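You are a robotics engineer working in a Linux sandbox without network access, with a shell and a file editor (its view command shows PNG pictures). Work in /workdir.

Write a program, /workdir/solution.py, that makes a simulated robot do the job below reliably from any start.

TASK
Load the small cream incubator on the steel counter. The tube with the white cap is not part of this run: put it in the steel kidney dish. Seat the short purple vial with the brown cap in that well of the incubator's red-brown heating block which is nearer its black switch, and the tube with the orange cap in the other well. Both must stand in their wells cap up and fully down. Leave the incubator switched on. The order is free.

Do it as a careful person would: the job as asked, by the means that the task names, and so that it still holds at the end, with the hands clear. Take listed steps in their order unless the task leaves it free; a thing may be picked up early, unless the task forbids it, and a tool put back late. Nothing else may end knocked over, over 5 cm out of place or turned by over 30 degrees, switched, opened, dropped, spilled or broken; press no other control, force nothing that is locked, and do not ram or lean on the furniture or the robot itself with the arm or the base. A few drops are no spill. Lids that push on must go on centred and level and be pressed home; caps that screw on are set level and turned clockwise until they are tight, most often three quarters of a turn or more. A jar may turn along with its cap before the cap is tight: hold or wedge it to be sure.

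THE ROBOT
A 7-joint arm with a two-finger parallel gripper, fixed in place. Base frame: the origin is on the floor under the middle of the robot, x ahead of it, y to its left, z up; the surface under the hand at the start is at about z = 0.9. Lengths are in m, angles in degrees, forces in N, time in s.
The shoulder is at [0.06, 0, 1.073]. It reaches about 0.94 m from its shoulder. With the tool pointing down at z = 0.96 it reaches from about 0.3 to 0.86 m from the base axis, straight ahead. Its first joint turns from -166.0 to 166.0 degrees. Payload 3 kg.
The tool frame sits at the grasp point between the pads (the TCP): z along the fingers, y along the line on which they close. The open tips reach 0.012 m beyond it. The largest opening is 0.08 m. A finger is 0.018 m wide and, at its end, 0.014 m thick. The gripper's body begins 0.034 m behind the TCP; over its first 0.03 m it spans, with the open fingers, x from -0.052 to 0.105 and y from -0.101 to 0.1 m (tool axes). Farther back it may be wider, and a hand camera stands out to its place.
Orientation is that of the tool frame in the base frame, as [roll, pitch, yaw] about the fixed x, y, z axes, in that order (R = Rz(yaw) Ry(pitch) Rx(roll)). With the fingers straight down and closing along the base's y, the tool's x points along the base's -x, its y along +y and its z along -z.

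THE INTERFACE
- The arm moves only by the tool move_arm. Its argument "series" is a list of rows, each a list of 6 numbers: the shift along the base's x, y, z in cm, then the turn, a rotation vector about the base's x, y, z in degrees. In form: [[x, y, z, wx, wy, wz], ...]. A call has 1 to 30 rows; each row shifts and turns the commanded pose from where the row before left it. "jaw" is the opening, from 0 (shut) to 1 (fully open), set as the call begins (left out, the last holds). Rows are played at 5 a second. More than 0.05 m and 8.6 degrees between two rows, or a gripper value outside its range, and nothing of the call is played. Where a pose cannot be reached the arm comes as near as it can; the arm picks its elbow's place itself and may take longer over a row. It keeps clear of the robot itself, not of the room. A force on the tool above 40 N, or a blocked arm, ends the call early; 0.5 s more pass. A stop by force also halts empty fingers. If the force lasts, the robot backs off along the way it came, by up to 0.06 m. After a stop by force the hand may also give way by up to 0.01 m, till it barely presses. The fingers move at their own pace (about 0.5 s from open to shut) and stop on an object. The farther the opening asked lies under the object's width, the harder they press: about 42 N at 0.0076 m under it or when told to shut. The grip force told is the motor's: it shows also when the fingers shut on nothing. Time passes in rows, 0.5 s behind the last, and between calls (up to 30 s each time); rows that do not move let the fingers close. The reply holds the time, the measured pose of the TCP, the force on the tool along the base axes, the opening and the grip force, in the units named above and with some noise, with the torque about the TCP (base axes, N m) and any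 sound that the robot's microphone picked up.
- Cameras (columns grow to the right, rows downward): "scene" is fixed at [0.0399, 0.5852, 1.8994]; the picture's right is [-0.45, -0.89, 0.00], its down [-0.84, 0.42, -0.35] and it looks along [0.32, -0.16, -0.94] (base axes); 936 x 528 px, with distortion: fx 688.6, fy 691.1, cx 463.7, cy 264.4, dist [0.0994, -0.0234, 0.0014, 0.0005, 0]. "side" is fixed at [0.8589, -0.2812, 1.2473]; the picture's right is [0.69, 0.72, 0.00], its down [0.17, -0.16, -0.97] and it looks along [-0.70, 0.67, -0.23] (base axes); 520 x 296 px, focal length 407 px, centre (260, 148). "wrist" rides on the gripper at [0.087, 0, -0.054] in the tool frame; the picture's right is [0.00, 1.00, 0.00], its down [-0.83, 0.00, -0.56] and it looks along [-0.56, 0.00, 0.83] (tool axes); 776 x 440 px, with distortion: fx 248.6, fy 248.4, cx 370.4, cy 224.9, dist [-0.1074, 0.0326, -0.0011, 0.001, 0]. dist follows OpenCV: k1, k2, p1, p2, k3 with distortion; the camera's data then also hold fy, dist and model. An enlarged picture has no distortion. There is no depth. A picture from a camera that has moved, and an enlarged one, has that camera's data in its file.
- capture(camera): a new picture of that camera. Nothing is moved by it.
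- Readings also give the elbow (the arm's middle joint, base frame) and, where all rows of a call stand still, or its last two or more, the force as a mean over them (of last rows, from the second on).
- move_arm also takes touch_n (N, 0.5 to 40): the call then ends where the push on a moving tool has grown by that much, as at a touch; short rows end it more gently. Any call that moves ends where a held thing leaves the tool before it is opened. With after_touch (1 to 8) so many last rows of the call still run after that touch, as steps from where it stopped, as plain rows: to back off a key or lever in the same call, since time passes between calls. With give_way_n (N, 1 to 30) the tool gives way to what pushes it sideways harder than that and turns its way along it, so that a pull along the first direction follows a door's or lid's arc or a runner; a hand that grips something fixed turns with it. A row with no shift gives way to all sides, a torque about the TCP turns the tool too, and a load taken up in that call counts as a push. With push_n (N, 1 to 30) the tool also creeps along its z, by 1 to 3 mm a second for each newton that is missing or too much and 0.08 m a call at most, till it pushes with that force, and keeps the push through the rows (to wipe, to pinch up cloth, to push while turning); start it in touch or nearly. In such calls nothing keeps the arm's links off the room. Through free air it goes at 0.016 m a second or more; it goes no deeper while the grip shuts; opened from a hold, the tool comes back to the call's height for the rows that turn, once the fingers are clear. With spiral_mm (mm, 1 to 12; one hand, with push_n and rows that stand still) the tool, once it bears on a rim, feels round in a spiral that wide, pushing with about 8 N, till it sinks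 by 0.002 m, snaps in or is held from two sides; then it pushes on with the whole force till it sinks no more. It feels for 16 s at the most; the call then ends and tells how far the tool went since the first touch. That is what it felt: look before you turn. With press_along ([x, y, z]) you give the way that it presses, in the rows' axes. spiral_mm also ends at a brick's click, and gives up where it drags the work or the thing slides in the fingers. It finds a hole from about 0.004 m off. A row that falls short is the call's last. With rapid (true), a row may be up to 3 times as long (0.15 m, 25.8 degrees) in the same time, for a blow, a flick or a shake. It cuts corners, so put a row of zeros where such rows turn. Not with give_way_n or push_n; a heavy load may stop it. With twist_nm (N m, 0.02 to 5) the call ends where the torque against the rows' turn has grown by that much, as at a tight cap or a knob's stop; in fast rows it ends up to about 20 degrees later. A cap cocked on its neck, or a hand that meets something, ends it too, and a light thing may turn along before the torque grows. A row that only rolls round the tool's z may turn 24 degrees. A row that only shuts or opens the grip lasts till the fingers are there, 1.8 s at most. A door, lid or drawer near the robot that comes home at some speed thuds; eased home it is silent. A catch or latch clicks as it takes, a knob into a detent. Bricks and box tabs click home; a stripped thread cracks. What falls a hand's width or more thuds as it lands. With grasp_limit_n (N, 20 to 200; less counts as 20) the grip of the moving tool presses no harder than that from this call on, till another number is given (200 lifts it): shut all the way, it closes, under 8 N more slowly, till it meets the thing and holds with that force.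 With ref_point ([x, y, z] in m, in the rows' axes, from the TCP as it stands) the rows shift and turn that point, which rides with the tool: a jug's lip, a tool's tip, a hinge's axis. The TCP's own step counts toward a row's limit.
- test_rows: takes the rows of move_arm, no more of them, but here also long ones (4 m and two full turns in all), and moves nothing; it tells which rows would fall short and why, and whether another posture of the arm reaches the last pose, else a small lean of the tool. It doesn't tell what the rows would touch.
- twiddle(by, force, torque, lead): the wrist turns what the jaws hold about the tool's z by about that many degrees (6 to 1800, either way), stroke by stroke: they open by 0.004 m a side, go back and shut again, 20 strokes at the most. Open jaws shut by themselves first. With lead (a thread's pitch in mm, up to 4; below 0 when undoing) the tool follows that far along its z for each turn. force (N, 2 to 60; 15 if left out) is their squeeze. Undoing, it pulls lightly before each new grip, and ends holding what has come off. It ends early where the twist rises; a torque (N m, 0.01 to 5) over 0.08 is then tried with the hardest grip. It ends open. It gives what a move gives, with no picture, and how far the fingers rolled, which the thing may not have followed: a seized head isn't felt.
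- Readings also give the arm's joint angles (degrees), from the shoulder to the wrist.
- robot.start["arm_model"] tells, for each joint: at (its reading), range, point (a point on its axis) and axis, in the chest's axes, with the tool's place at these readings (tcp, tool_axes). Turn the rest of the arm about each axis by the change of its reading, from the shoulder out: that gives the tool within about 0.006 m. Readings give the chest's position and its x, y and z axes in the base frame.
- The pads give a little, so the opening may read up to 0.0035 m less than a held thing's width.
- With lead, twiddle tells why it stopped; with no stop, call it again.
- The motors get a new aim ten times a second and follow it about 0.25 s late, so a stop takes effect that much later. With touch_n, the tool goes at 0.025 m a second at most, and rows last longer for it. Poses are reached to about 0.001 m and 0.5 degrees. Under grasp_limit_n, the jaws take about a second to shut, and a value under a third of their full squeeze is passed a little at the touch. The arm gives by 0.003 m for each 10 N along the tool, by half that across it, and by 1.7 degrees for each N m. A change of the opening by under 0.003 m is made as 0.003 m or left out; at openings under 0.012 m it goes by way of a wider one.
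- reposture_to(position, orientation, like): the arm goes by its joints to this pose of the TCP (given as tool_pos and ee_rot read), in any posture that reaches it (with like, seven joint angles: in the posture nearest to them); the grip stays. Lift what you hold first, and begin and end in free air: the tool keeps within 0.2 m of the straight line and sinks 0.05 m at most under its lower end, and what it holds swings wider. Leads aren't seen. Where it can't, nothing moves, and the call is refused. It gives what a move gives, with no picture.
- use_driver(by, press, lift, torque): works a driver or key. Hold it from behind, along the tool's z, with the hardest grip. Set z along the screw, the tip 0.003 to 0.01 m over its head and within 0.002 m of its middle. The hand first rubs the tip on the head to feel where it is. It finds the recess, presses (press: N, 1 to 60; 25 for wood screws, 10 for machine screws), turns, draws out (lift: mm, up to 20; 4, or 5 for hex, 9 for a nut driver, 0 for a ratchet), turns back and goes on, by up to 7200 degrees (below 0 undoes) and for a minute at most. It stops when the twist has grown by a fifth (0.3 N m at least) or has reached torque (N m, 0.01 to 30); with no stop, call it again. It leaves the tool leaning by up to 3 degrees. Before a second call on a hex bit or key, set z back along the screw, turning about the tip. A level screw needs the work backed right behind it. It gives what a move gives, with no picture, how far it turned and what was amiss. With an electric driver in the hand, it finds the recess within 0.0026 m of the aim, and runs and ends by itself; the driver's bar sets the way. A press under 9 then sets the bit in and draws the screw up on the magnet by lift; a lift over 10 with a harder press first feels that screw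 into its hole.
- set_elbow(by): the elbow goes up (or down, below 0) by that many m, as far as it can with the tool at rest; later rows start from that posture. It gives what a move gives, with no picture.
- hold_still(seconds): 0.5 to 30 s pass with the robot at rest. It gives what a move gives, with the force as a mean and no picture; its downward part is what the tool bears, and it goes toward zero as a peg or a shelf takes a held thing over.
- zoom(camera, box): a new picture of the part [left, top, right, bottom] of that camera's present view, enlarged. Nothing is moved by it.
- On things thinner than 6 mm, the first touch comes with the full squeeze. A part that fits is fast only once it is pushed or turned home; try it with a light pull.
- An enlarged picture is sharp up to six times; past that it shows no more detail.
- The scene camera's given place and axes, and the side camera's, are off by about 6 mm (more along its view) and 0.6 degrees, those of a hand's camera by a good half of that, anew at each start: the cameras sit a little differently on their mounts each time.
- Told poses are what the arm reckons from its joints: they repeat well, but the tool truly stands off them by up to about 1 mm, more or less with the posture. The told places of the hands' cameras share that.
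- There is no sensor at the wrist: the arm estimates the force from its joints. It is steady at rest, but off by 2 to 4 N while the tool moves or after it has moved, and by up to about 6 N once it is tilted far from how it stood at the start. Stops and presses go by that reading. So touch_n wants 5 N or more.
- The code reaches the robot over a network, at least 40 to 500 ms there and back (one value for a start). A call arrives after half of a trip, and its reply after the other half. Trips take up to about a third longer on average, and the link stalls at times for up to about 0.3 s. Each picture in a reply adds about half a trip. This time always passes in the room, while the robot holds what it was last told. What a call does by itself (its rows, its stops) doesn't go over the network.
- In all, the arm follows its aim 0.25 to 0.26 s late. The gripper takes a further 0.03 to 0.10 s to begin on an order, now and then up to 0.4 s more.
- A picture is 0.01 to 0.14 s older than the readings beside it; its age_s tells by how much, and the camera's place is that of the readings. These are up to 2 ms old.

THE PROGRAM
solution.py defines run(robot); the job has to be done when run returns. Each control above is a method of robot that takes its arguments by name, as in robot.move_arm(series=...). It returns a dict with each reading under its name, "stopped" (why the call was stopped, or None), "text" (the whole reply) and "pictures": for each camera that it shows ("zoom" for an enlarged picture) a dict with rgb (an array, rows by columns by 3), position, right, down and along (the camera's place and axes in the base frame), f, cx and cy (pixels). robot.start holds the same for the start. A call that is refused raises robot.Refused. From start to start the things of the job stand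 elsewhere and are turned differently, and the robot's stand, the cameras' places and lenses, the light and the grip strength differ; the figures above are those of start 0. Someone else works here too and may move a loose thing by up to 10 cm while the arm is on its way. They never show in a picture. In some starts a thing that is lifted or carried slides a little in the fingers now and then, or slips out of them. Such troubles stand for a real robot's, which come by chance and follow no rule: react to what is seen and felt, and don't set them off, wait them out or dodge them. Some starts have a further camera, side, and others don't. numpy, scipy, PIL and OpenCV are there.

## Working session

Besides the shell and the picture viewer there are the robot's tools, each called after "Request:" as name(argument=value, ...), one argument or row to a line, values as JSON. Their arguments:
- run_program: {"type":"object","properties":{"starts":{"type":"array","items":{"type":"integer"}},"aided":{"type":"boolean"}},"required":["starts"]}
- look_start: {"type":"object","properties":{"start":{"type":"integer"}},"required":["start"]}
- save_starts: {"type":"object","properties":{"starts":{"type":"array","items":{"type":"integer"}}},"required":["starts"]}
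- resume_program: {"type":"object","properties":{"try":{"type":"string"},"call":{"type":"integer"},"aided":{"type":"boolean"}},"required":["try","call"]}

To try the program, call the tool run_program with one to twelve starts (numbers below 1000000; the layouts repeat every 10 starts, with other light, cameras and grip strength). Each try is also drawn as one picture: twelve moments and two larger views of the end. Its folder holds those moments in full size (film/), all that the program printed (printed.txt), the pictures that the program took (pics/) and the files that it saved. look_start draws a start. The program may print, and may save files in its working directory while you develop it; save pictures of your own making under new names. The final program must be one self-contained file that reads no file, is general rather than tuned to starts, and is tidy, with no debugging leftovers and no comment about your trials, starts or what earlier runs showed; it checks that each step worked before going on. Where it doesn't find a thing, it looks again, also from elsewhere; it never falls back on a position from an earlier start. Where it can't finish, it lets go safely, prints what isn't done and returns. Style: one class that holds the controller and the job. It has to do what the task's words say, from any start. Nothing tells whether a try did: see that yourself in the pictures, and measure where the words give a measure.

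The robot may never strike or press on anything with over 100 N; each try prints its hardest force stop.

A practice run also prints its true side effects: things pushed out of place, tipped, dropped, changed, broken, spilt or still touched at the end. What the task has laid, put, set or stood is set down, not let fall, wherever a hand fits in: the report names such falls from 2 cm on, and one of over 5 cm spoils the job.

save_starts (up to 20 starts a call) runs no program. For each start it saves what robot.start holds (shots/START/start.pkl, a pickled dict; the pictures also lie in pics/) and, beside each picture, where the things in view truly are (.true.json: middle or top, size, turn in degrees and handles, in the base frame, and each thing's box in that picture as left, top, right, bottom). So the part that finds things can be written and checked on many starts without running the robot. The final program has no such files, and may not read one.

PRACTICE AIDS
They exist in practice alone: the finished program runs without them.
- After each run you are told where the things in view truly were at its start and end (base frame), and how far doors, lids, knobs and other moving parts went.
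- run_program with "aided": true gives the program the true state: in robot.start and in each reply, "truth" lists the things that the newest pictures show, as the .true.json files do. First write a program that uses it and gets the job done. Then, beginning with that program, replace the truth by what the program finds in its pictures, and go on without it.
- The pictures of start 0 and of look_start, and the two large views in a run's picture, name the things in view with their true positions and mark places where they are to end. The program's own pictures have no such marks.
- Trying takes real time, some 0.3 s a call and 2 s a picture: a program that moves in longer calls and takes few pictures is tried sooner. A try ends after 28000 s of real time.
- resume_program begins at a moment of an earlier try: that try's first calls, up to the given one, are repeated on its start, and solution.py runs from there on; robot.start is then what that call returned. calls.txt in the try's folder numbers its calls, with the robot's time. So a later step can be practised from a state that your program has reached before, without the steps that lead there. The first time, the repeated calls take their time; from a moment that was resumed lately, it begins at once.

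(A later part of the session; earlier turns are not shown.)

View /workdir/v/a.png

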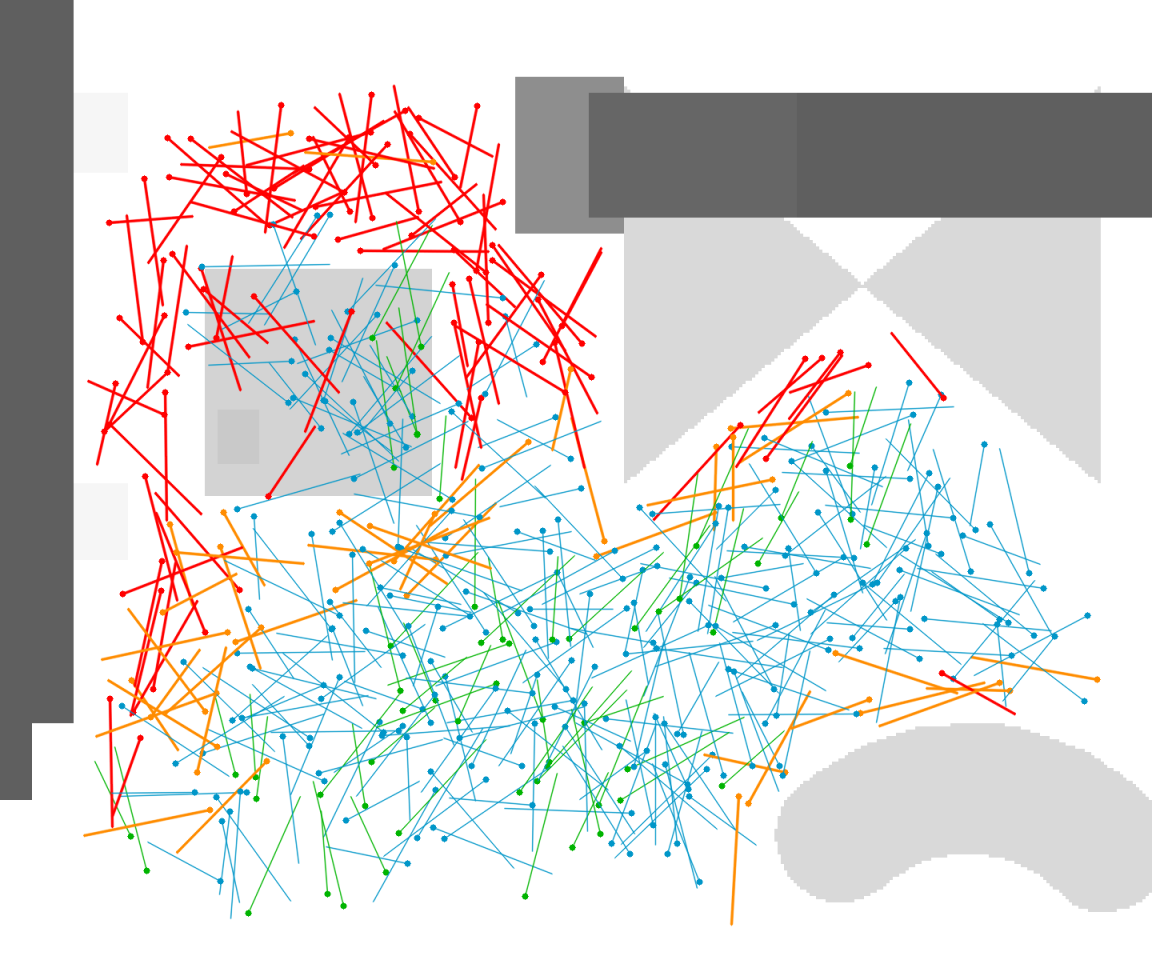

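```bash
cd /workdir && ls . src dev && cat build.sh && wc -l src/*.py && cat src/head.py src/geo_fn.py
```

```text
.:
__pycache__
build.sh
dev
pics
runs
shots
solution.py
src
src_010
start0
v

dev:
aid.py
brief.sh
c1.py
c2.py
c3.py
c4.py
data.py
e1.py
e2.py
e3.py
e4.py
geo.py
lib.py
m1.py
m10.py
m2.py
m3.py
m4.py
m5.py
m6.py
m8.py
m9.py
mont.py
mv.py
st1.py
sub.py
t1.py
t1b.py
t2.py
t3.py
t4.py
t5.py
t6.py
t7.py
t8.py
truths.py

src:
arm.py
eye.py
find.py
geo_fn.py
head.py
job.py
#!/bin/bash
# usage: build.sh [extra files]   (none: the final program)
cd /workdir; cat src/head.py src/geo_fn.py src/arm.py src/eye.py src/find.py src/job.py "$@" > solution.py; python -m py_compile solution.py && wc -l solution.py
  206 src/arm.py
   55 src/eye.py
  200 src/find.py
  290 src/geo_fn.py
  126 src/head.py
  321 src/job.py
 1198 total
"""Load the incubator: white-capped tube into the dish, vial and orange-capped tube into the wells, power on.

All planning is done in the bench frame: its origin lies on the counter under the middle of the
incubator, x points toward the wall, y toward the switch's side, z up. Lengths in m, angles in degrees.
"""
from collections import namedtuple

import cv2
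import numpy as np
from scipy.spatial.transform import Rotation

UP = np.array([0.0, 0.0, 1.0])
DOWN = np.diag([-1.0, 1.0, -1.0])

# A rod is a tube or the vial. `seen` is the score from which a close look counts as having found it.
Rod = namedtuple("Rod", "name length radius cap_radius cap_length body cap seen well")
WHITE = Rod("tube with the white cap", 0.080, 0.0079, 0.0089, 0.0143, "beige", "white", 0.6, None)
VIAL = Rod("purple vial", 0.052, 0.0066, 0.0080, 0.0154, "purple", "brown", 0.45, (0.021, 0.030))
ORANGE = Rod("tube with the orange cap", 0.080, 0.0079, 0.0089, 0.0143, "beige", "orange", 0.6, (0.021, -0.030))
RODS = (WHITE, VIAL, ORANGE)

Lie = namedtuple("Lie", "foot axis")  # where a rod is: the middle of its bottom, and the way to its cap
Pose = namedtuple("Pose", "position axes")
Lead = namedtuple("Lead", "promise place close")  # a place to look at
View = namedtuple("View", "colour origin axes focal centre")  # colour: see colour_of; NaN where the fingers are

BLOCK_TOP, WELL_FLOOR = 0.048, 0.020
SWITCH_ON_END = np.array([-0.018, 0.050, 0.057])
DISPLAY, DISPLAY_FRAME = np.array([-0.0477, -0.0181, -0.0581, 0.0223, 0.0492]), 0.0029
BEVEL = 0.0008
FOOT_EDGES, LABEL_EDGES, NECK_EDGES, CAP_EDGES = slice(0, 14), slice(14, 26), slice(26, 30), slice(30, 40)
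DISH_RIM, DISH_FLOOR = 0.042, 0.004
DISH_RADIUS, DISH_ARC = 0.1195, 43.7  # of its middle line
DISH_OUTER, DISH_INNER, DISH_BED = 0.040, 0.0355, 0.026  # half widths of its rim and of its floor
DISH_RIM_EDGES = 70  # how many segments of its outline run round the top
LOOKOUTS = [(-0.19, -0.04), (-0.21, -0.26), (-0.01, -0.12), (-0.20, -0.45), (0.04, 0.03), (0.0, -0.30)]
OPEN_GROUND = np.array([-0.18, -0.05, 0.0])  # the middle of the free part of the counter

# Colours in the terms of colour_of: lowest, highest, and how far they may stray beyond that.
COLOURS = {
    "red-brown": ((0, 0.40, 0.25), (9, 1.0, 0.9), (1, 0.12, 0.12)),
    "orange": ((0, 0.42, 0.30), (9, 0.75, 1.3), (1, 0.10, 0.12)),
    "brown": ((0, 0.18, 0.12), (9, 0.45, 0.50), (1, 0.06, 0.08)),
    "purple": ((0, 0.10, -1.0), (9, 0.9, -0.18), (1, 0.045, 0.07)),
    "beige": ((4.1, 0.065, 0.09), (9, 0.18, 0.22), (0.4, 0.03, 0.04)),
    "white": ((4.1, -0.03, -0.03), (9, 0.06, 0.06), (0.5, 0.06, 0.05)),
}
CREAM = (5.0, 0.022, 0.062)  # the incubator's case, which sets the white balance

# What stands on the counter, as boxes: x from, x to, y from, y to, top.
SURFACES = [
    (-0.070, 0.070, -0.070, 0.070, BLOCK_TOP),  # incubator
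    (-0.050, -0.018, 0.038, 0.062, 0.060),  # its switch
    (-0.062, 0.185, -0.488, -0.191, 0.042),  # sealer table
]
FURNITURE = SURFACES + [
    (-0.212, 0.500, 0.154, 0.700, 0.600),  # autoclave
    (-0.260, -0.200, 0.180, 0.700, 0.600),  # its controls
    (-0.110, -0.064, 0.120, 0.160, 0.010),  # its brackets
    (0.133, 0.180, 0.120, 0.160, 0.010),
    (0.095, 0.190, -0.190, -0.125, 0.125),  # the sealer's hinge
    (0.105, 0.180, -0.300, -0.170, 0.170),  # its arm
    (0.105, 0.180, -0.540, -0.300, 0.250),
    (-0.120, 0.500, -1.000, -0.640, 0.450),  # drying cabinet
    (-0.200, -0.120, -0.740, -0.660, 0.040),  # needle guide
    (0.320, 0.500, -1.000, 0.700, 0.900),  # wall
]
MAP_CORNER, MAP_CELL, MAP_SHAPE = np.array([-0.6, -1.0]), 0.002, (850, 550)

# The hand behind its fingers, as boxes in the tool frame: low corner, high corner.
HAND = [
    ((-0.022, -0.101, -0.050), (0.022, 0.101, -0.036)),
    ((-0.030, -0.101, -0.130), (0.030, 0.101, -0.050)),
    ((-0.052, -0.040, -0.090), (-0.030, 0.040, -0.046)),
    ((0.070, -0.014, -0.090), (0.107, 0.014, -0.048)),
    ((0.030, -0.014, -0.110), (0.090, 0.014, -0.075)),
    ((-0.055, -0.055, -0.270), (0.055, 0.055, -0.110)),
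]
WRIST_CAMERA = np.array([0.087, 0.0, -0.054])
YAWS = range(-60, 200, 30)
STILL = [0.0] * 6
FULL_GAP, GRIP_FORCE, TOUCH_FORCE = 0.08, 30, 6


class Setback(Exception):
    """A step did not work out; the job goes on from what the cameras then show."""


def unit(vector):
    vector = np.asarray(vector, float)
    return vector / np.maximum(np.linalg.norm(vector, axis=-1, keepdims=True), 1e-9)


def rotation(vector):
    return Rotation.from_rotvec(vector, degrees=True).as_matrix()


def turn_between(axes, goal):
    return Rotation.from_matrix(goal @ axes.T).as_rotvec(degrees=True)


def heading(vector):
    return np.degrees(np.arctan2(vector[1], vector[0]))


def hand_axes(yaw, lean_x=0.0, lean_y=0.0):
    """Tool axes of a hand that points down, is turned by yaw and then leant about a level axis."""
    return rotation([lean_x, lean_y, 0]) @ rotation(yaw * UP) @ DOWN


def box_points(low, high, step=0.01):
    ticks = [np.linspace(a, b, int(np.ceil((b - a) / step)) + 1) for a, b in zip(low, high)]
    return np.stack(np.meshgrid(*ticks), -1).reshape(-1, 3)


def finger_points(gap):
    """Points of the two fingers in the tool frame, one array each."""
    finger = box_points((-0.009, 0.0, -0.036), (0.009, 0.014, 0.012), 0.006)
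    finger[:, 1] = gap / 2 + finger[:, 1] * (1 + 23 * (0.012 - finger[:, 2]))
    return finger, finger * [1, -1, 1]


def along(rod, lie, count=9):
    """Points on a rod's axis, from its foot to its top."""
    return lie.foot + np.linspace(0, rod.length, count)[:, None] * lie.axis


def colour_of(rgb):
    """Brightness, red over green and green over blue, as logarithms: shade leaves the last two alone."""
    red, green, blue = np.moveaxis(np.log(np.float32(rgb) + 6), -1, 0)
    return np.stack([(red + green + blue) / 3, red - green, green - blue], -1)


def remount(view, error):
    """A view as it is when the camera sits off its told place by this shift and turn."""
    return view._replace(origin=view.origin + view.axes @ error[:3], axes=view.axes @ rotation(error[3:]))


def project(view, points):
    seen = (points - view.origin) @ view.axes
    return view.centre + view.focal * seen[..., :2] / np.maximum(seen[..., 2:], 1e-3)


def sample(image, pixels):
    """An image's values at an array of pixel positions; NaN outside it."""
    flat = np.float32(pixels).reshape(-1, 2)
    padded = np.resize(flat, (len(flat) // 1000 + 1, 1000, 2))
    values = cv2.remap(image, padded, None, cv2.INTER_LINEAR, borderValue=[np.nan] * 4)
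    return values.reshape(-1, *image.shape[2:])[:len(flat)].reshape(*pixels.shape[:-1], *image.shape[2:])


def blank_out(view, points):
    """Mark the part of a view that these points span as unknown."""
    cv2.fillConvexPoly(view.colour, cv2.convexHull(np.int32(project(view, points))), [np.nan] * 3)


def level_grid(centre, reach, cell):
    """A square grid of points at the centre's height; columns run along x, rows along y."""
    ticks = np.arange(-round(reach / cell), round(reach / cell) + 1) * cell
    return centre + np.stack([*np.meshgrid(ticks, ticks), np.zeros((len(ticks),) * 2)], -1)


def placed(points, x, y, yaw):
    return points @ rotation(yaw * UP).T + [x, y, 0]


def segments(corners, step=0.005):
    """A chain of points, cut into short segments."""
    chain = np.vstack([np.linspace(a, b, int(np.linalg.norm(b - a) / step) + 2)[:-1]
                       for a, b in zip(corners, corners[1:])] + [corners[-1]])
    return np.stack([chain[:-1], chain[1:]], 1)


def find_edges(view, outline, reach, darker):
    """Look across each segment of an outline for a step in colour.

    Gives the steps' pixels, the segments' normals in metres per pixel, and the steps' strengths (NaN if hidden).
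    """
    ends = project(view, outline)
    tangent = unit(ends[:, 1] - ends[:, 0])
    normal = np.c_[-tangent[:, 1], tangent[:, 0]]
    scale = view.focal / np.maximum((outline.mean(1) - view.origin) @ view.axes[:, 2], 0.01)
    shares = np.linspace(-1, 1, 41)
    offsets = shares * (reach * scale)[:, None]
    width = np.maximum(1.0, scale * max(0.0002, reach / 12))[:, None]
    base = ends[:, :1] + np.linspace(0.05, 0.95, 10)[:, None] * (ends[:, 1:] - ends[:, :1])
    sides = [sample(view.colour, base[:, None] + (offsets + side * width)[..., None, None] * normal[:, None, None]).mean(2)
             for side in (1, -1)]
    step = sides[0] - sides[1]
    strength = np.maximum(-step[..., 0], 0) if darker else np.linalg.norm(step * [1, 2, 2], axis=-1)
    best = np.argmax(np.nan_to_num(strength) * np.exp(-shares ** 2), axis=1)
    rows = np.arange(len(best))
    found = np.where(np.isnan(strength[:, 20]), np.nan, strength[rows, best])
    return ends.mean(1) + offsets[rows, best, None] * normal, normal / scale[:, None], found


def fit(outline, guess, spread, views, reaches, darker=False, with_mount=False):
    """Fit a model to the edges in some views; give its parameters and the share of its visible outline that was met.

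    outline(parameters, view) gives the model's edges as segments. Each parameter is held to its guess
    by its spread. With a mount, the last six parameters are the camera's mounting error.
    """
    def seen(parameters, view):
        view = remount(view, parameters[-6:]) if with_mount else view
        return view, outline(parameters, view)

    def misses(parameters):
        middles = np.vstack([project(*seen(parameters, view)).mean(1) for view in views])
        return np.sum((middles - pixels) * normals, axis=1)

    guess, spread = np.asarray(guess, float), np.asarray(spread, float)
    parameters = guess.copy()
    for reach in reaches:
        found = [find_edges(*seen(parameters, view), reach, darker) for view in views]
        pixels, normals, strength = (np.concatenate(part) for part in zip(*found))
        trust = np.nan_to_num(strength ** 2 / (strength ** 2 + 0.06 ** 2))
        slopes = np.column_stack([100 * (misses(parameters + 0.01 * step) - misses(parameters)) for step in np.diag(spread)])
        for _ in range(4):
            miss = misses(parameters)
            weighted = slopes.T * trust / (miss ** 2 + (reach / 4) ** 2)
            parameters = parameters - spread * np.linalg.solve(
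                weighted @ slopes + np.eye(len(guess)), weighted @ miss + (parameters - guess) / spread)
    visible = ~np.isnan(strength)
    met = trust * (np.abs(misses(parameters)) < reaches[-1] / 3)
    return parameters, met.sum() / max(visible.sum(), 0.4 * len(visible))


def softened(view, size, point):
    """A view without the details under this size at the distance of a point."""
    pixels = size * view.focal / np.linalg.norm(point - view.origin)
    return view._replace(colour=cv2.GaussianBlur(view.colour, (0, 0), max(pixels, 0.3)))


def likeness(colour, name):
    """How well colours agree with a named one, from 0 to 1."""
    low, high, give = np.float32(COLOURS[name])
    return np.exp(-np.sum(((colour - np.clip(colour, low, high)) / give) ** 2, axis=-1))


def search_level(view, centre, reach, outline, red=np.zeros((0, 3))):
    """Try a level pattern at every place and turn; give the best score and its x, y and yaw.

    The picture should be darker on the right of each segment of the outline, and red-brown at the red points.
    """
    cell = max(0.002, reach / 200)
    grid = level_grid(centre, reach, cell)
    colour = sample(softened(view, cell, centre).colour, project(view, grid))
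    slope = np.nan_to_num(np.stack(np.gradient(colour[..., 0])[::-1], -1))
    slope /= np.sqrt(np.sum(slope ** 2, -1, keepdims=True) + 0.04 ** 2)
    layers = np.float32(np.dstack([slope, np.nan_to_num(likeness(colour, "red-brown"))]))
    points = np.vstack([outline.mean(1), red])
    weights = np.vstack([unit(np.cross(UP, outline[:, 1] - outline[:, 0])) / len(outline), np.tile(UP, (len(red), 1)) / max(len(red), 1)])
    half = int(np.linalg.norm(points[:, :2], axis=1).max() / cell) + 1
    best = -np.inf, None
    for yaw in range(0, 360, 4):
        kernels = np.zeros((2 * half + 1, 2 * half + 1, 3), np.float32)
        columns, rows = np.int32(np.round(placed(points, 0, 0, yaw)[:, :2].T / cell)) + half
        np.add.at(kernels, (rows, columns), placed(weights, 0, 0, yaw))
        score = sum(cv2.filter2D(layers[..., i], -1, kernels[..., i], borderType=cv2.BORDER_CONSTANT) for i in range(3))
        if score.max() > best[0]:
            best = score.max(), np.array([*grid.reshape(-1, 3)[score.argmax(), :2], yaw])
    return best


def rectangle(x0, x1, y0, y1, z):
    return np.array([[x0, y0, z], [x0, y1, z], [x1, y1, z], [x1, y0, z], [x0, y0, z]])


def dish_rim(dish, half_width=DISH_OUTER, height=DISH_RIM):
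    """A contour of the dish, which is a band of even width round an arc, as a clockwise chain of points."""
    def ray(angles):
        return np.c_[-np.sin(np.radians(angles)), -np.cos(np.radians(angles)), np.zeros(len(angles))]

    arc = ray(np.linspace(-DISH_ARC, DISH_ARC, 21))
    end = DISH_RADIUS * arc[-1] + half_width * ray(DISH_ARC + np.arange(12, 180, 12))
    chain = np.vstack([(DISH_RADIUS + half_width) * arc, end, (DISH_RADIUS - half_width) * arc[::-1], end[::-1] * [-1, 1, 1]])
    return placed(np.vstack([chain, chain[0]]) + [0, DISH_RADIUS, height], *dish)


def dish_outline(dish, _view=None):
    """The upper and the lower edge of the dish's inner wall, which is darker than its rim and its floor."""
    return np.vstack([segments(dish_rim(dish, DISH_INNER), 1), segments(dish_rim(dish, DISH_BED, DISH_FLOOR)[::-1], 1)])


def dish_score(dish, view):
    """How much darker the dish's wall is than its rim and floor where they are in view, from -1 to 1."""
    outline = dish_outline(dish)
    leftward = 0.002 * unit(np.cross(UP, outline[:, 1] - outline[:, 0]))
    soft = softened(view, 0.0007, outline[0, 0])
    left, right = (sample(soft.colour, project(soft, outline.mean(1) + side * leftward))[:, 0] for side in (1, -1))
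    return np.nansum(np.tanh((left - right) / 0.2)) / max(np.sum(~np.isnan(left - right)), 0.25 * len(outline))


def incubator_pattern():
    """The darker patches on the incubator's top, and points on its heating block."""
    patches = [DISPLAY, (-0.049, -0.013, 0.039, 0.063, BLOCK_TOP), (0.009, 0.070, -0.069, 0.069, BLOCK_TOP)]
    return np.vstack([segments(rectangle(*patch)) for patch in patches]), box_points((0.036, -0.064, 0), (0.064, 0.064, 0))


def display_outline(parameters, _view=None):
    """Both edges of the display's black frame, each running with the black on the same side."""
    x, y, z, yaw = parameters[:4]
    outer = rectangle(*DISPLAY)
    inner = rectangle(*(DISPLAY + np.array([1, -1, 1, -1, 0]) * DISPLAY_FRAME))[::-1]
    return placed(np.vstack([segments(outer), segments(inner)]), x, y, yaw) + z * UP


def in_well(points):
    by_a_well = [np.linalg.norm(points[..., :2] - rod.well, axis=-1) < 0.013 for rod in (VIAL, ORANGE)]
    return (points[..., 2] < BLOCK_TOP) & np.any(by_a_well, axis=0)


def rod_outline(rod, lie, eye):
    """A rod's outline from an eye, for one lie or many, as segments: see FOOT_EDGES and the like for their order."""
    foot, axis = (np.asarray(part)[..., None, None, :] for part in lie)
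    height = np.sum((eye - foot) * axis, axis=-1, keepdims=True)
    near = unit(eye - foot - height * axis)
    side = np.cross(axis, near)
    neck = rod.length - rod.cap_length

    def pairs(values):
        return np.stack([values[:-1], values[1:]], 1)[..., None]

    def flanks(start, end, radius, count):
        stations = pairs(np.linspace(start + 0.0015, end - 0.0015, count + 1))
        return [foot + stations * axis + radius * side, foot + stations[:, ::-1] * axis - radius * side]

    def arc(station, radius, way, far_side):
        angles = pairs(way * np.radians(np.linspace(-50, 50, 5)))
        return foot + station * axis + radius * (np.where(far_side, -1, 1) * np.cos(angles) * near + np.sin(angles) * side)

    return np.concatenate([
        arc(0, rod.radius - BEVEL, 1, height < 0), *flanks(0, 0.45 * neck, rod.radius, 5),
        *flanks(0.45 * neck, neck, rod.radius, 6), arc(neck, rod.cap_radius, -1, False),
        *flanks(neck, rod.length, rod.cap_radius, 3), arc(rod.length, rod.cap_radius - BEVEL, -1, height > rod.length)], -3)


def covered(rod, lie, outline, eye):
    """Which segments of a rod's outline are down in a well, which behind the incubator, which behind its own cap."""
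    middles = outline.mean(-2)
    depth = BLOCK_TOP - 0.002 - middles[..., 2:]
    crossing = middles + (eye - middles) * depth / np.maximum(eye[2] - middles[..., 2:], 0.01)
    hidden = (depth[..., 0] > 0) & np.all(np.abs(crossing[..., :2]) < 0.069, axis=-1)
    cap = (lie.foot + (rod.length - rod.cap_length + 0.003) * lie.axis - eye)[..., None, :]
    behind = np.linalg.norm(np.cross(cap, unit(middles - eye)), axis=-1) < rod.cap_radius
    behind[..., NECK_EDGES.start:] = False
    return in_well(middles + 0.002 * UP), hidden, behind


def rod_score(rod, lies, view, margin, unseen):
    """How well the colours this far inside and outside a rod's outline suit it, from 0 to 1, for each of many lies.

    What is out of the picture or behind a finger counts as `unseen`.
    """
    outline = rod_outline(rod, lies, view.origin)
    middles = outline.mean(-2)
    outward = margin * unit(np.cross(middles - view.origin, outline[..., 1, :] - outline[..., 0, :]))
    inside, outside = (sample(view.colour, project(view, middles + sign * outward)) for sign in (-1, 1))
    difference = np.sum(((inside - outside) * np.float32([1, 2, 2])) ** 2, axis=-1)
    edge = difference / (difference + 0.08 ** 2) * (1 - 0.7 * likeness(outside, rod.body))
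    body = likeness(inside, rod.body)
    body_or_label = np.maximum(body, 0.8 * likeness(inside, "white"))
    cover = covered(rod, lies, outline, view.origin)
    score = 1.0
    for part, suits in ((FOOT_EDGES, body), (LABEL_EDGES, body_or_label), (CAP_EDGES, likeness(inside, rod.cap)),
                        (NECK_EDGES, body_or_label * likeness(outside, rod.cap))):
        values = np.select(cover, [0.6, unseen, 0.35], np.nan_to_num(suits * edge, nan=unseen))[..., part]
        score = score * values.mean(-1) ** 0.25
    return score


def shifted(rod, lies, steps, axes):
    """Lies moved by steps: shifts along these axes, then turns about them through the rod's middle."""
    turns = Rotation.from_rotvec((steps[..., 3:] @ axes.T).reshape(-1, 3), degrees=True)
    axis = turns.apply(np.broadcast_to(lies.axis, steps[..., 3:].shape).reshape(-1, 3).copy()).reshape(steps[..., 3:].shape)
    return Lie(lies.foot + rod.length / 2 * (lies.axis - axis) + steps[..., :3] @ axes.T, axis)


def match_rod(rod, lies, spreads, odds, view, unseen, axes=np.eye(3)):
    """Of many lies, each with its freedom to move and its odds, find the one that suits a view best: (score, lie)."""
    if not len(odds):
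        return 0.0, None
    soft = softened(view, 0.0004, lies.foot.mean(0))
    scores = odds * rod_score(rod, lies, soft, 0.004, unseen)
    chosen = []
    while len(chosen) < 12 and scores.max() > 0:
        best = scores.argmax()
        chosen.append(best)
        scores[(np.linalg.norm(lies.foot - lies.foot[best], axis=1) < 0.007)
               & (lies.axis @ lies.axis[best] > 0.96) & (odds == odds[best])] = 0
    if not chosen:
        return 0.0, None
    seeds, spreads, odds = Lie(lies.foot[chosen, None], lies.axis[chosen, None]), spreads[chosen, None], odds[chosen, None]
    steps, rows = np.zeros((len(chosen), 1, 6)), np.arange(len(chosen))
    noise = np.random.default_rng(0)
    for margin in (0.003, 0.0025, 0.002, 0.0015, 0.0012, 0.001, 0.001):
        trials = steps + spreads * margin / 0.005 * noise.normal(size=(80, 6)) * np.linspace(0, 1.5, 80)[:, None]
        scores = odds * rod_score(rod, shifted(rod, seeds, trials, axes), soft, margin, unseen)
        best = np.argmax(scores - 0.01 * np.sum((trials / spreads) ** 2, axis=-1), axis=1)
        steps, scores = trials[rows, best, None], scores[rows, best]
    best = scores.argmax()
    lie = Lie(*(part[best, 0] for part in shifted(rod, seeds, steps, axes)))
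    return scores[best], fit_rod(rod, lie, view, spreads[best, 0], axes)


def fit_rod(rod, lie, view, spread, axes):
    """Bring a rod's lie onto the edges close by in a view."""
    in_sight = ~np.any(covered(rod, lie, rod_outline(rod, lie, view.origin), view.origin), axis=0)
    steps, _ = fit(lambda steps, _: rod_outline(rod, shifted(rod, lie, steps, axes), view.origin)[in_sight],
                   np.zeros(6), spread, [view], (0.0015, 0.001, 0.001))
    return shifted(rod, lie, steps, axes)


def overlap(rod, lie, other, other_lie):
    return np.linalg.norm(along(rod, lie, 17)[:, None] - along(other, other_lie, 17), axis=-1).min() < 0.009
```

```bash
cd /workdir && cat src/arm.py
```

```text
class IncubatorLoader:
    def __init__(self, robot):
        self.robot = robot
        self.reading = robot.start
        self.bench = Pose(np.array([0.0, 0.0, 0.9]), np.eye(3))
        self.hand_body = np.vstack([box_points(low, high) for low, high in HAND])
        self.mount_error = np.zeros(6)  # of the wrist camera: shift, then turn, in its own axes
        self.dish = None  # x, y, yaw
        self.lies = {}  # where each rod was last seen
        self.held = None  # the rod in the fingers
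        self.grip = None  # its lie in the tool frame
        self.tints = {}  # each camera's colour cast
        self.touches = 0  # how often the hand has set about moving something
        self.done = {}

    # ---------------------------------------------------------------- the arm

    @property
    def hand(self):
        axes = Rotation.from_euler("xyz", self.reading["ee_rot"], degrees=True).as_matrix()
        return Pose(self.to_bench(self.reading["tool_pos"]), self.bench.axes.T @ axes)

    @property
    def gap(self):
        return self.reading["finger_gap"]

    @property
    def shoulder(self):
        model = self.robot.start["arm_model"]
        return self.to_bench(np.add(self.robot.start["chest position"], model["point"][0]))

    def to_bench(self, point):
        return (np.asarray(point, float) - self.bench.position) @ self.bench.axes

    def rows(self, poses, start=None):
        """The rows that lead the hand through these poses."""
        poses = [start or self.hand, *poses]
        return [[*(100 * self.bench.axes @ (b.position - a.position)).tolist(),
                 *(self.bench.axes @ turn_between(a.axes, b.axes)).tolist()] for a, b in zip(poses, poses[1:])]

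    def play(self, rows, **options):
        """Play rows; tell whether a touch ended them. Any other stop is a setback."""
        for first in range(0, len(rows), 30):
            self.reading = self.robot.move_arm(series=rows[first:first + 30], **options)
            stop = self.reading["stopped"]
            if self.held and self.gap < 0.008:
                rod, self.held = self.held, None
                self.lies[rod] = self.lie_in_bench(self.grip)
                raise Setback(f"the {rod.name} slipped out of the fingers")
            if stop and "as was asked" in stop:
                return True
            if stop:
                raise Setback(stop)
        return False

    def move(self, position, axes=None, step=0.02, **options):
        """Move the hand on a straight line; tell whether a touch ended it."""
        row = np.array(self.rows([Pose(np.asarray(position), self.hand.axes if axes is None else axes)])[0])
        count = int(max(np.linalg.norm(row[:3]) / (100 * step), np.linalg.norm(row[3:]) / 8)) + 1
        return self.play([(row / count).tolist()] * count, **options)

    def feel(self, position, axes=None, force=TOUCH_FORCE):
        """Move the hand slowly until it touches something; tell whether it did."""
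        return self.move(position, axes, step=0.0025, touch_n=force)

    def keep_elbow_up(self):
        """Lift the elbow if it has swung out to one side, where the forearm could meet the furniture."""
        wrist = self.hand.position - 0.2 * self.hand.axes[:, 2]
        sideways = unit(np.cross(UP, wrist - self.shoulder))
        if abs((self.to_bench(self.reading["elbow"]) - self.shoulder) @ sideways) > 0.13:
            self.reading = self.robot.set_elbow(by=0.3)

    def rise(self, height):
        self.move(self.hand.position + height * UP)

    def set_gap(self, gap):
        self.play([STILL] * 2, jaw=float(np.clip(gap / FULL_GAP, 0, 1)), grasp_limit_n=GRIP_FORCE)

    def in_reach(self, poses):
        kept = np.unique(np.linspace(0, len(poses) - 1, 30).round().astype(int))
        try:
            return not self.robot.test_rows(series=self.rows([poses[i] for i in kept])).get("would fall short")
        except self.robot.Refused:
            return False

    def posture(self, pose):
        """A pose as x, y, z, yaw and lean, with the yaw counted within the wrist's range."""
        back = -pose.axes[:, 2]
        lean = unit(np.cross(UP, back)) * np.degrees(np.arccos(np.clip(back[2], -1, 1)))
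        middle = heading(pose.position - self.shoulder) + 45
        yaw = heading((rotation(-lean) @ pose.axes @ DOWN)[:, 0])
        return np.array([*pose.position, middle + (yaw - middle + 180) % 360 - 180, *lean[:2]])

    def effort(self, pose):
        """How awkward a pose is for the arm, in degrees of turning; infinite if it is out of the question."""
        goal, now = self.posture(pose), self.posture(self.hand)
        home = self.shoulder - pose.position
        roll = abs(goal[3] - heading(-home) - 45)
        lean = np.linalg.norm(goal[4:])
        back = -pose.axes[:, 2]
        outward = 1 - unit(back[:2]) @ unit(home[:2])
        wrist = 0.207 * back + 0.088 * unit(home - (home @ back) * back)
        stretch = np.linalg.norm(wrist - home)
        if roll > 140 or lean > 58 or lean * outward > 45 or not 0.18 < stretch < 0.715:
            return np.inf
        return (0.3 * np.linalg.norm(goal[3:] - now[3:]) + lean * (0.5 + outward) + 2 * max(0, roll - 110)
                + 3000 * max(0, stretch - 0.695) + 1000 * max(0, 0.28 - stretch))

    # ---------------------------------------------------------------- keeping clear

    def height_map(self, margin, without=()):
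        """The height of what stands on the counter, grown sideways by the margin."""
        heights = np.zeros(MAP_SHAPE, np.float32)
        outlines = [(box_points((x0, y0, 0), (x1, y1, 0), 9), top) for x0, x1, y0, y1, top in FURNITURE]
        if self.dish is not None and "dish" not in without:
            outlines.append((dish_rim(self.dish), DISH_RIM))
        for rod, lie in self.lies.items():
            if rod is not self.held and rod not in without:
                points = along(rod, lie)
                ring = rod.cap_radius * np.array([rotation(a * UP)[0] for a in range(0, 360, 30)])
                outlines.append(((points[:, None] + ring).reshape(-1, 3),
                                 points[:, 2].max() + rod.cap_radius * np.linalg.norm(lie.axis[:2])))
        for points, top in sorted(outlines, key=lambda outline: outline[1]):
            cells = np.int32(np.round((points[:, :2] - MAP_CORNER) / MAP_CELL))
            cv2.fillPoly(heights, [cv2.convexHull(cells) if top != DISH_RIM else cells], float(top))
        size = 2 * round(margin / MAP_CELL) + 1
        return cv2.dilate(heights, cv2.getStructuringElement(cv2.MORPH_ELLIPSE, (size, size)))

    def height_maps(self, without=()):
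        return [self.height_map(margin, without) for margin in (0.002, 0.006, 0.012)]

    @staticmethod
    def height_at(heights, points):
        cells = np.clip(np.round((points[..., :2] - MAP_CORNER) / MAP_CELL), 0, np.array(MAP_SHAPE[::-1]) - 1)
        return heights[cells[..., 1].astype(int), cells[..., 0].astype(int)]

    def hand_points(self, gap, with_load=False):
        parts = [self.hand_body, *finger_points(gap)]
        if with_load and self.held:
            ring = self.held.cap_radius * np.array([[0, 1, 0], [0, -1, 0], *np.cross(self.grip.axis, [[0, 1, 0], [0, -1, 0]])])
            parts.append((along(self.held, self.grip)[:, None] + ring).reshape(-1, 3))
        return np.vstack(parts)

    def clearance(self, heights, points, pose):
        """How far these points of the hand are above what stands under them."""
        placed = pose.position + points @ pose.axes.T
        return np.min(placed[:, 2] - self.height_at(heights, placed))

    def route(self, postures, heights, points):
        """Poses through these postures, raised as far as the hand and its load need."""
        path = [postures[0]]
        for a, b in zip(postures, postures[1:]):
            count = int(max(np.linalg.norm((b - a)[:3]) / 0.02, (abs(b[3] - a[3]) + np.linalg.norm((b - a)[4:])) / 8)) + 1
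            path += list(np.linspace(a, b, count + 1)[1:])
        poses = [Pose(p[:3], hand_axes(*p[3:])) for p in path]
        needed = np.array([p.position[2] + max(0, 0.010 - self.clearance(heights, points, p)) for p in poses])
        steps = np.abs(np.arange(len(poses))[:, None] - np.arange(len(poses)))
        raised = np.array([p.position[2] < z for p, z in zip(poses, needed)])
        levels = np.max(needed - 0.02 * np.where(raised, np.maximum(steps - 1, 0), steps), axis=1)
        climb = np.linspace(path[0][2], levels[0], int(np.ceil((levels[0] - path[0][2]) / 0.02)) + 1)[1:]
        return [Pose(np.array([*p.position[:2], z]), p.axes)
                for p, z in [*((poses[0], z) for z in climb), *zip(poses[1:], levels[1:])]]

    def travel(self, goal, then=None):
        """Go to a pose, or as low over it as is clear, on a low route that the arm can follow.

        Tells whether there was such a route; `then` is a further pose that has to be in reach from there.
        """
        heights, points = self.height_map(0.012), self.hand_points(self.gap, with_load=True)
        start, end = self.posture(self.hand), self.posture(goal)
        leaning = min(np.linalg.norm(start[4:]), np.linalg.norm(end[4:])) > 20
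        plans = [] if leaning and np.linalg.norm((end - start)[3:]) > 30 else [[start, end]]
        for x, y in [start[:2], end[:2], (-0.2, -0.1), (-0.12, -0.04)]:
            upright = [np.array([x, y, (start[2] + end[2]) / 2, yaw, 0, 0]) for yaw in (start[3], end[3])]
            plans += [[start, upright[0], end], [start, upright[1], end], [start, *upright, end]]
        ceiling = max(start[2], end[2], 0.25) + 0.03
        routes = [self.route(plan, heights, points) for plan in plans]
        routes = [r for r in routes if max(p.position[2] for p in r) < ceiling]
        routes.sort(key=lambda r: sum(0.1 + p.position[2] for p in r))
        for poses in routes[:4]:
            if self.in_reach(poses + ([then] if then else [])):
                self.follow(poses)
                return True
        return False

    def follow(self, poses):
        """Lead the hand through these poses in short legs, and see to the elbow between them."""
        for leg in np.array_split(np.arange(len(poses)), len(poses) // 12 + 1):
            self.play(self.rows([poses[i] for i in leg]))
            position, axes = poses[leg[-1]]
            if np.linalg.norm(self.hand.position - position) > 0.012 or np.linalg.norm(turn_between(self.hand.axes, axes)) > 6:
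                raise Setback("the arm could not follow its route")
            self.keep_elbow_up()

    def travel_to_any(self, options, above=0.0):
        """Of options that begin with an effort and a pose, go to this height above the easiest in reach, and return it."""
        for option in sorted(options, key=lambda option: option[0])[:8]:
            effort, pose = option[:2]
            if effort < np.inf and self.travel(Pose(pose.position + above * UP, pose.axes), pose if above else None):
                return option
        return None

    def lie_in_bench(self, grip):
        return Lie(self.hand.position + self.hand.axes @ grip.foot, self.hand.axes @ grip.axis)
```

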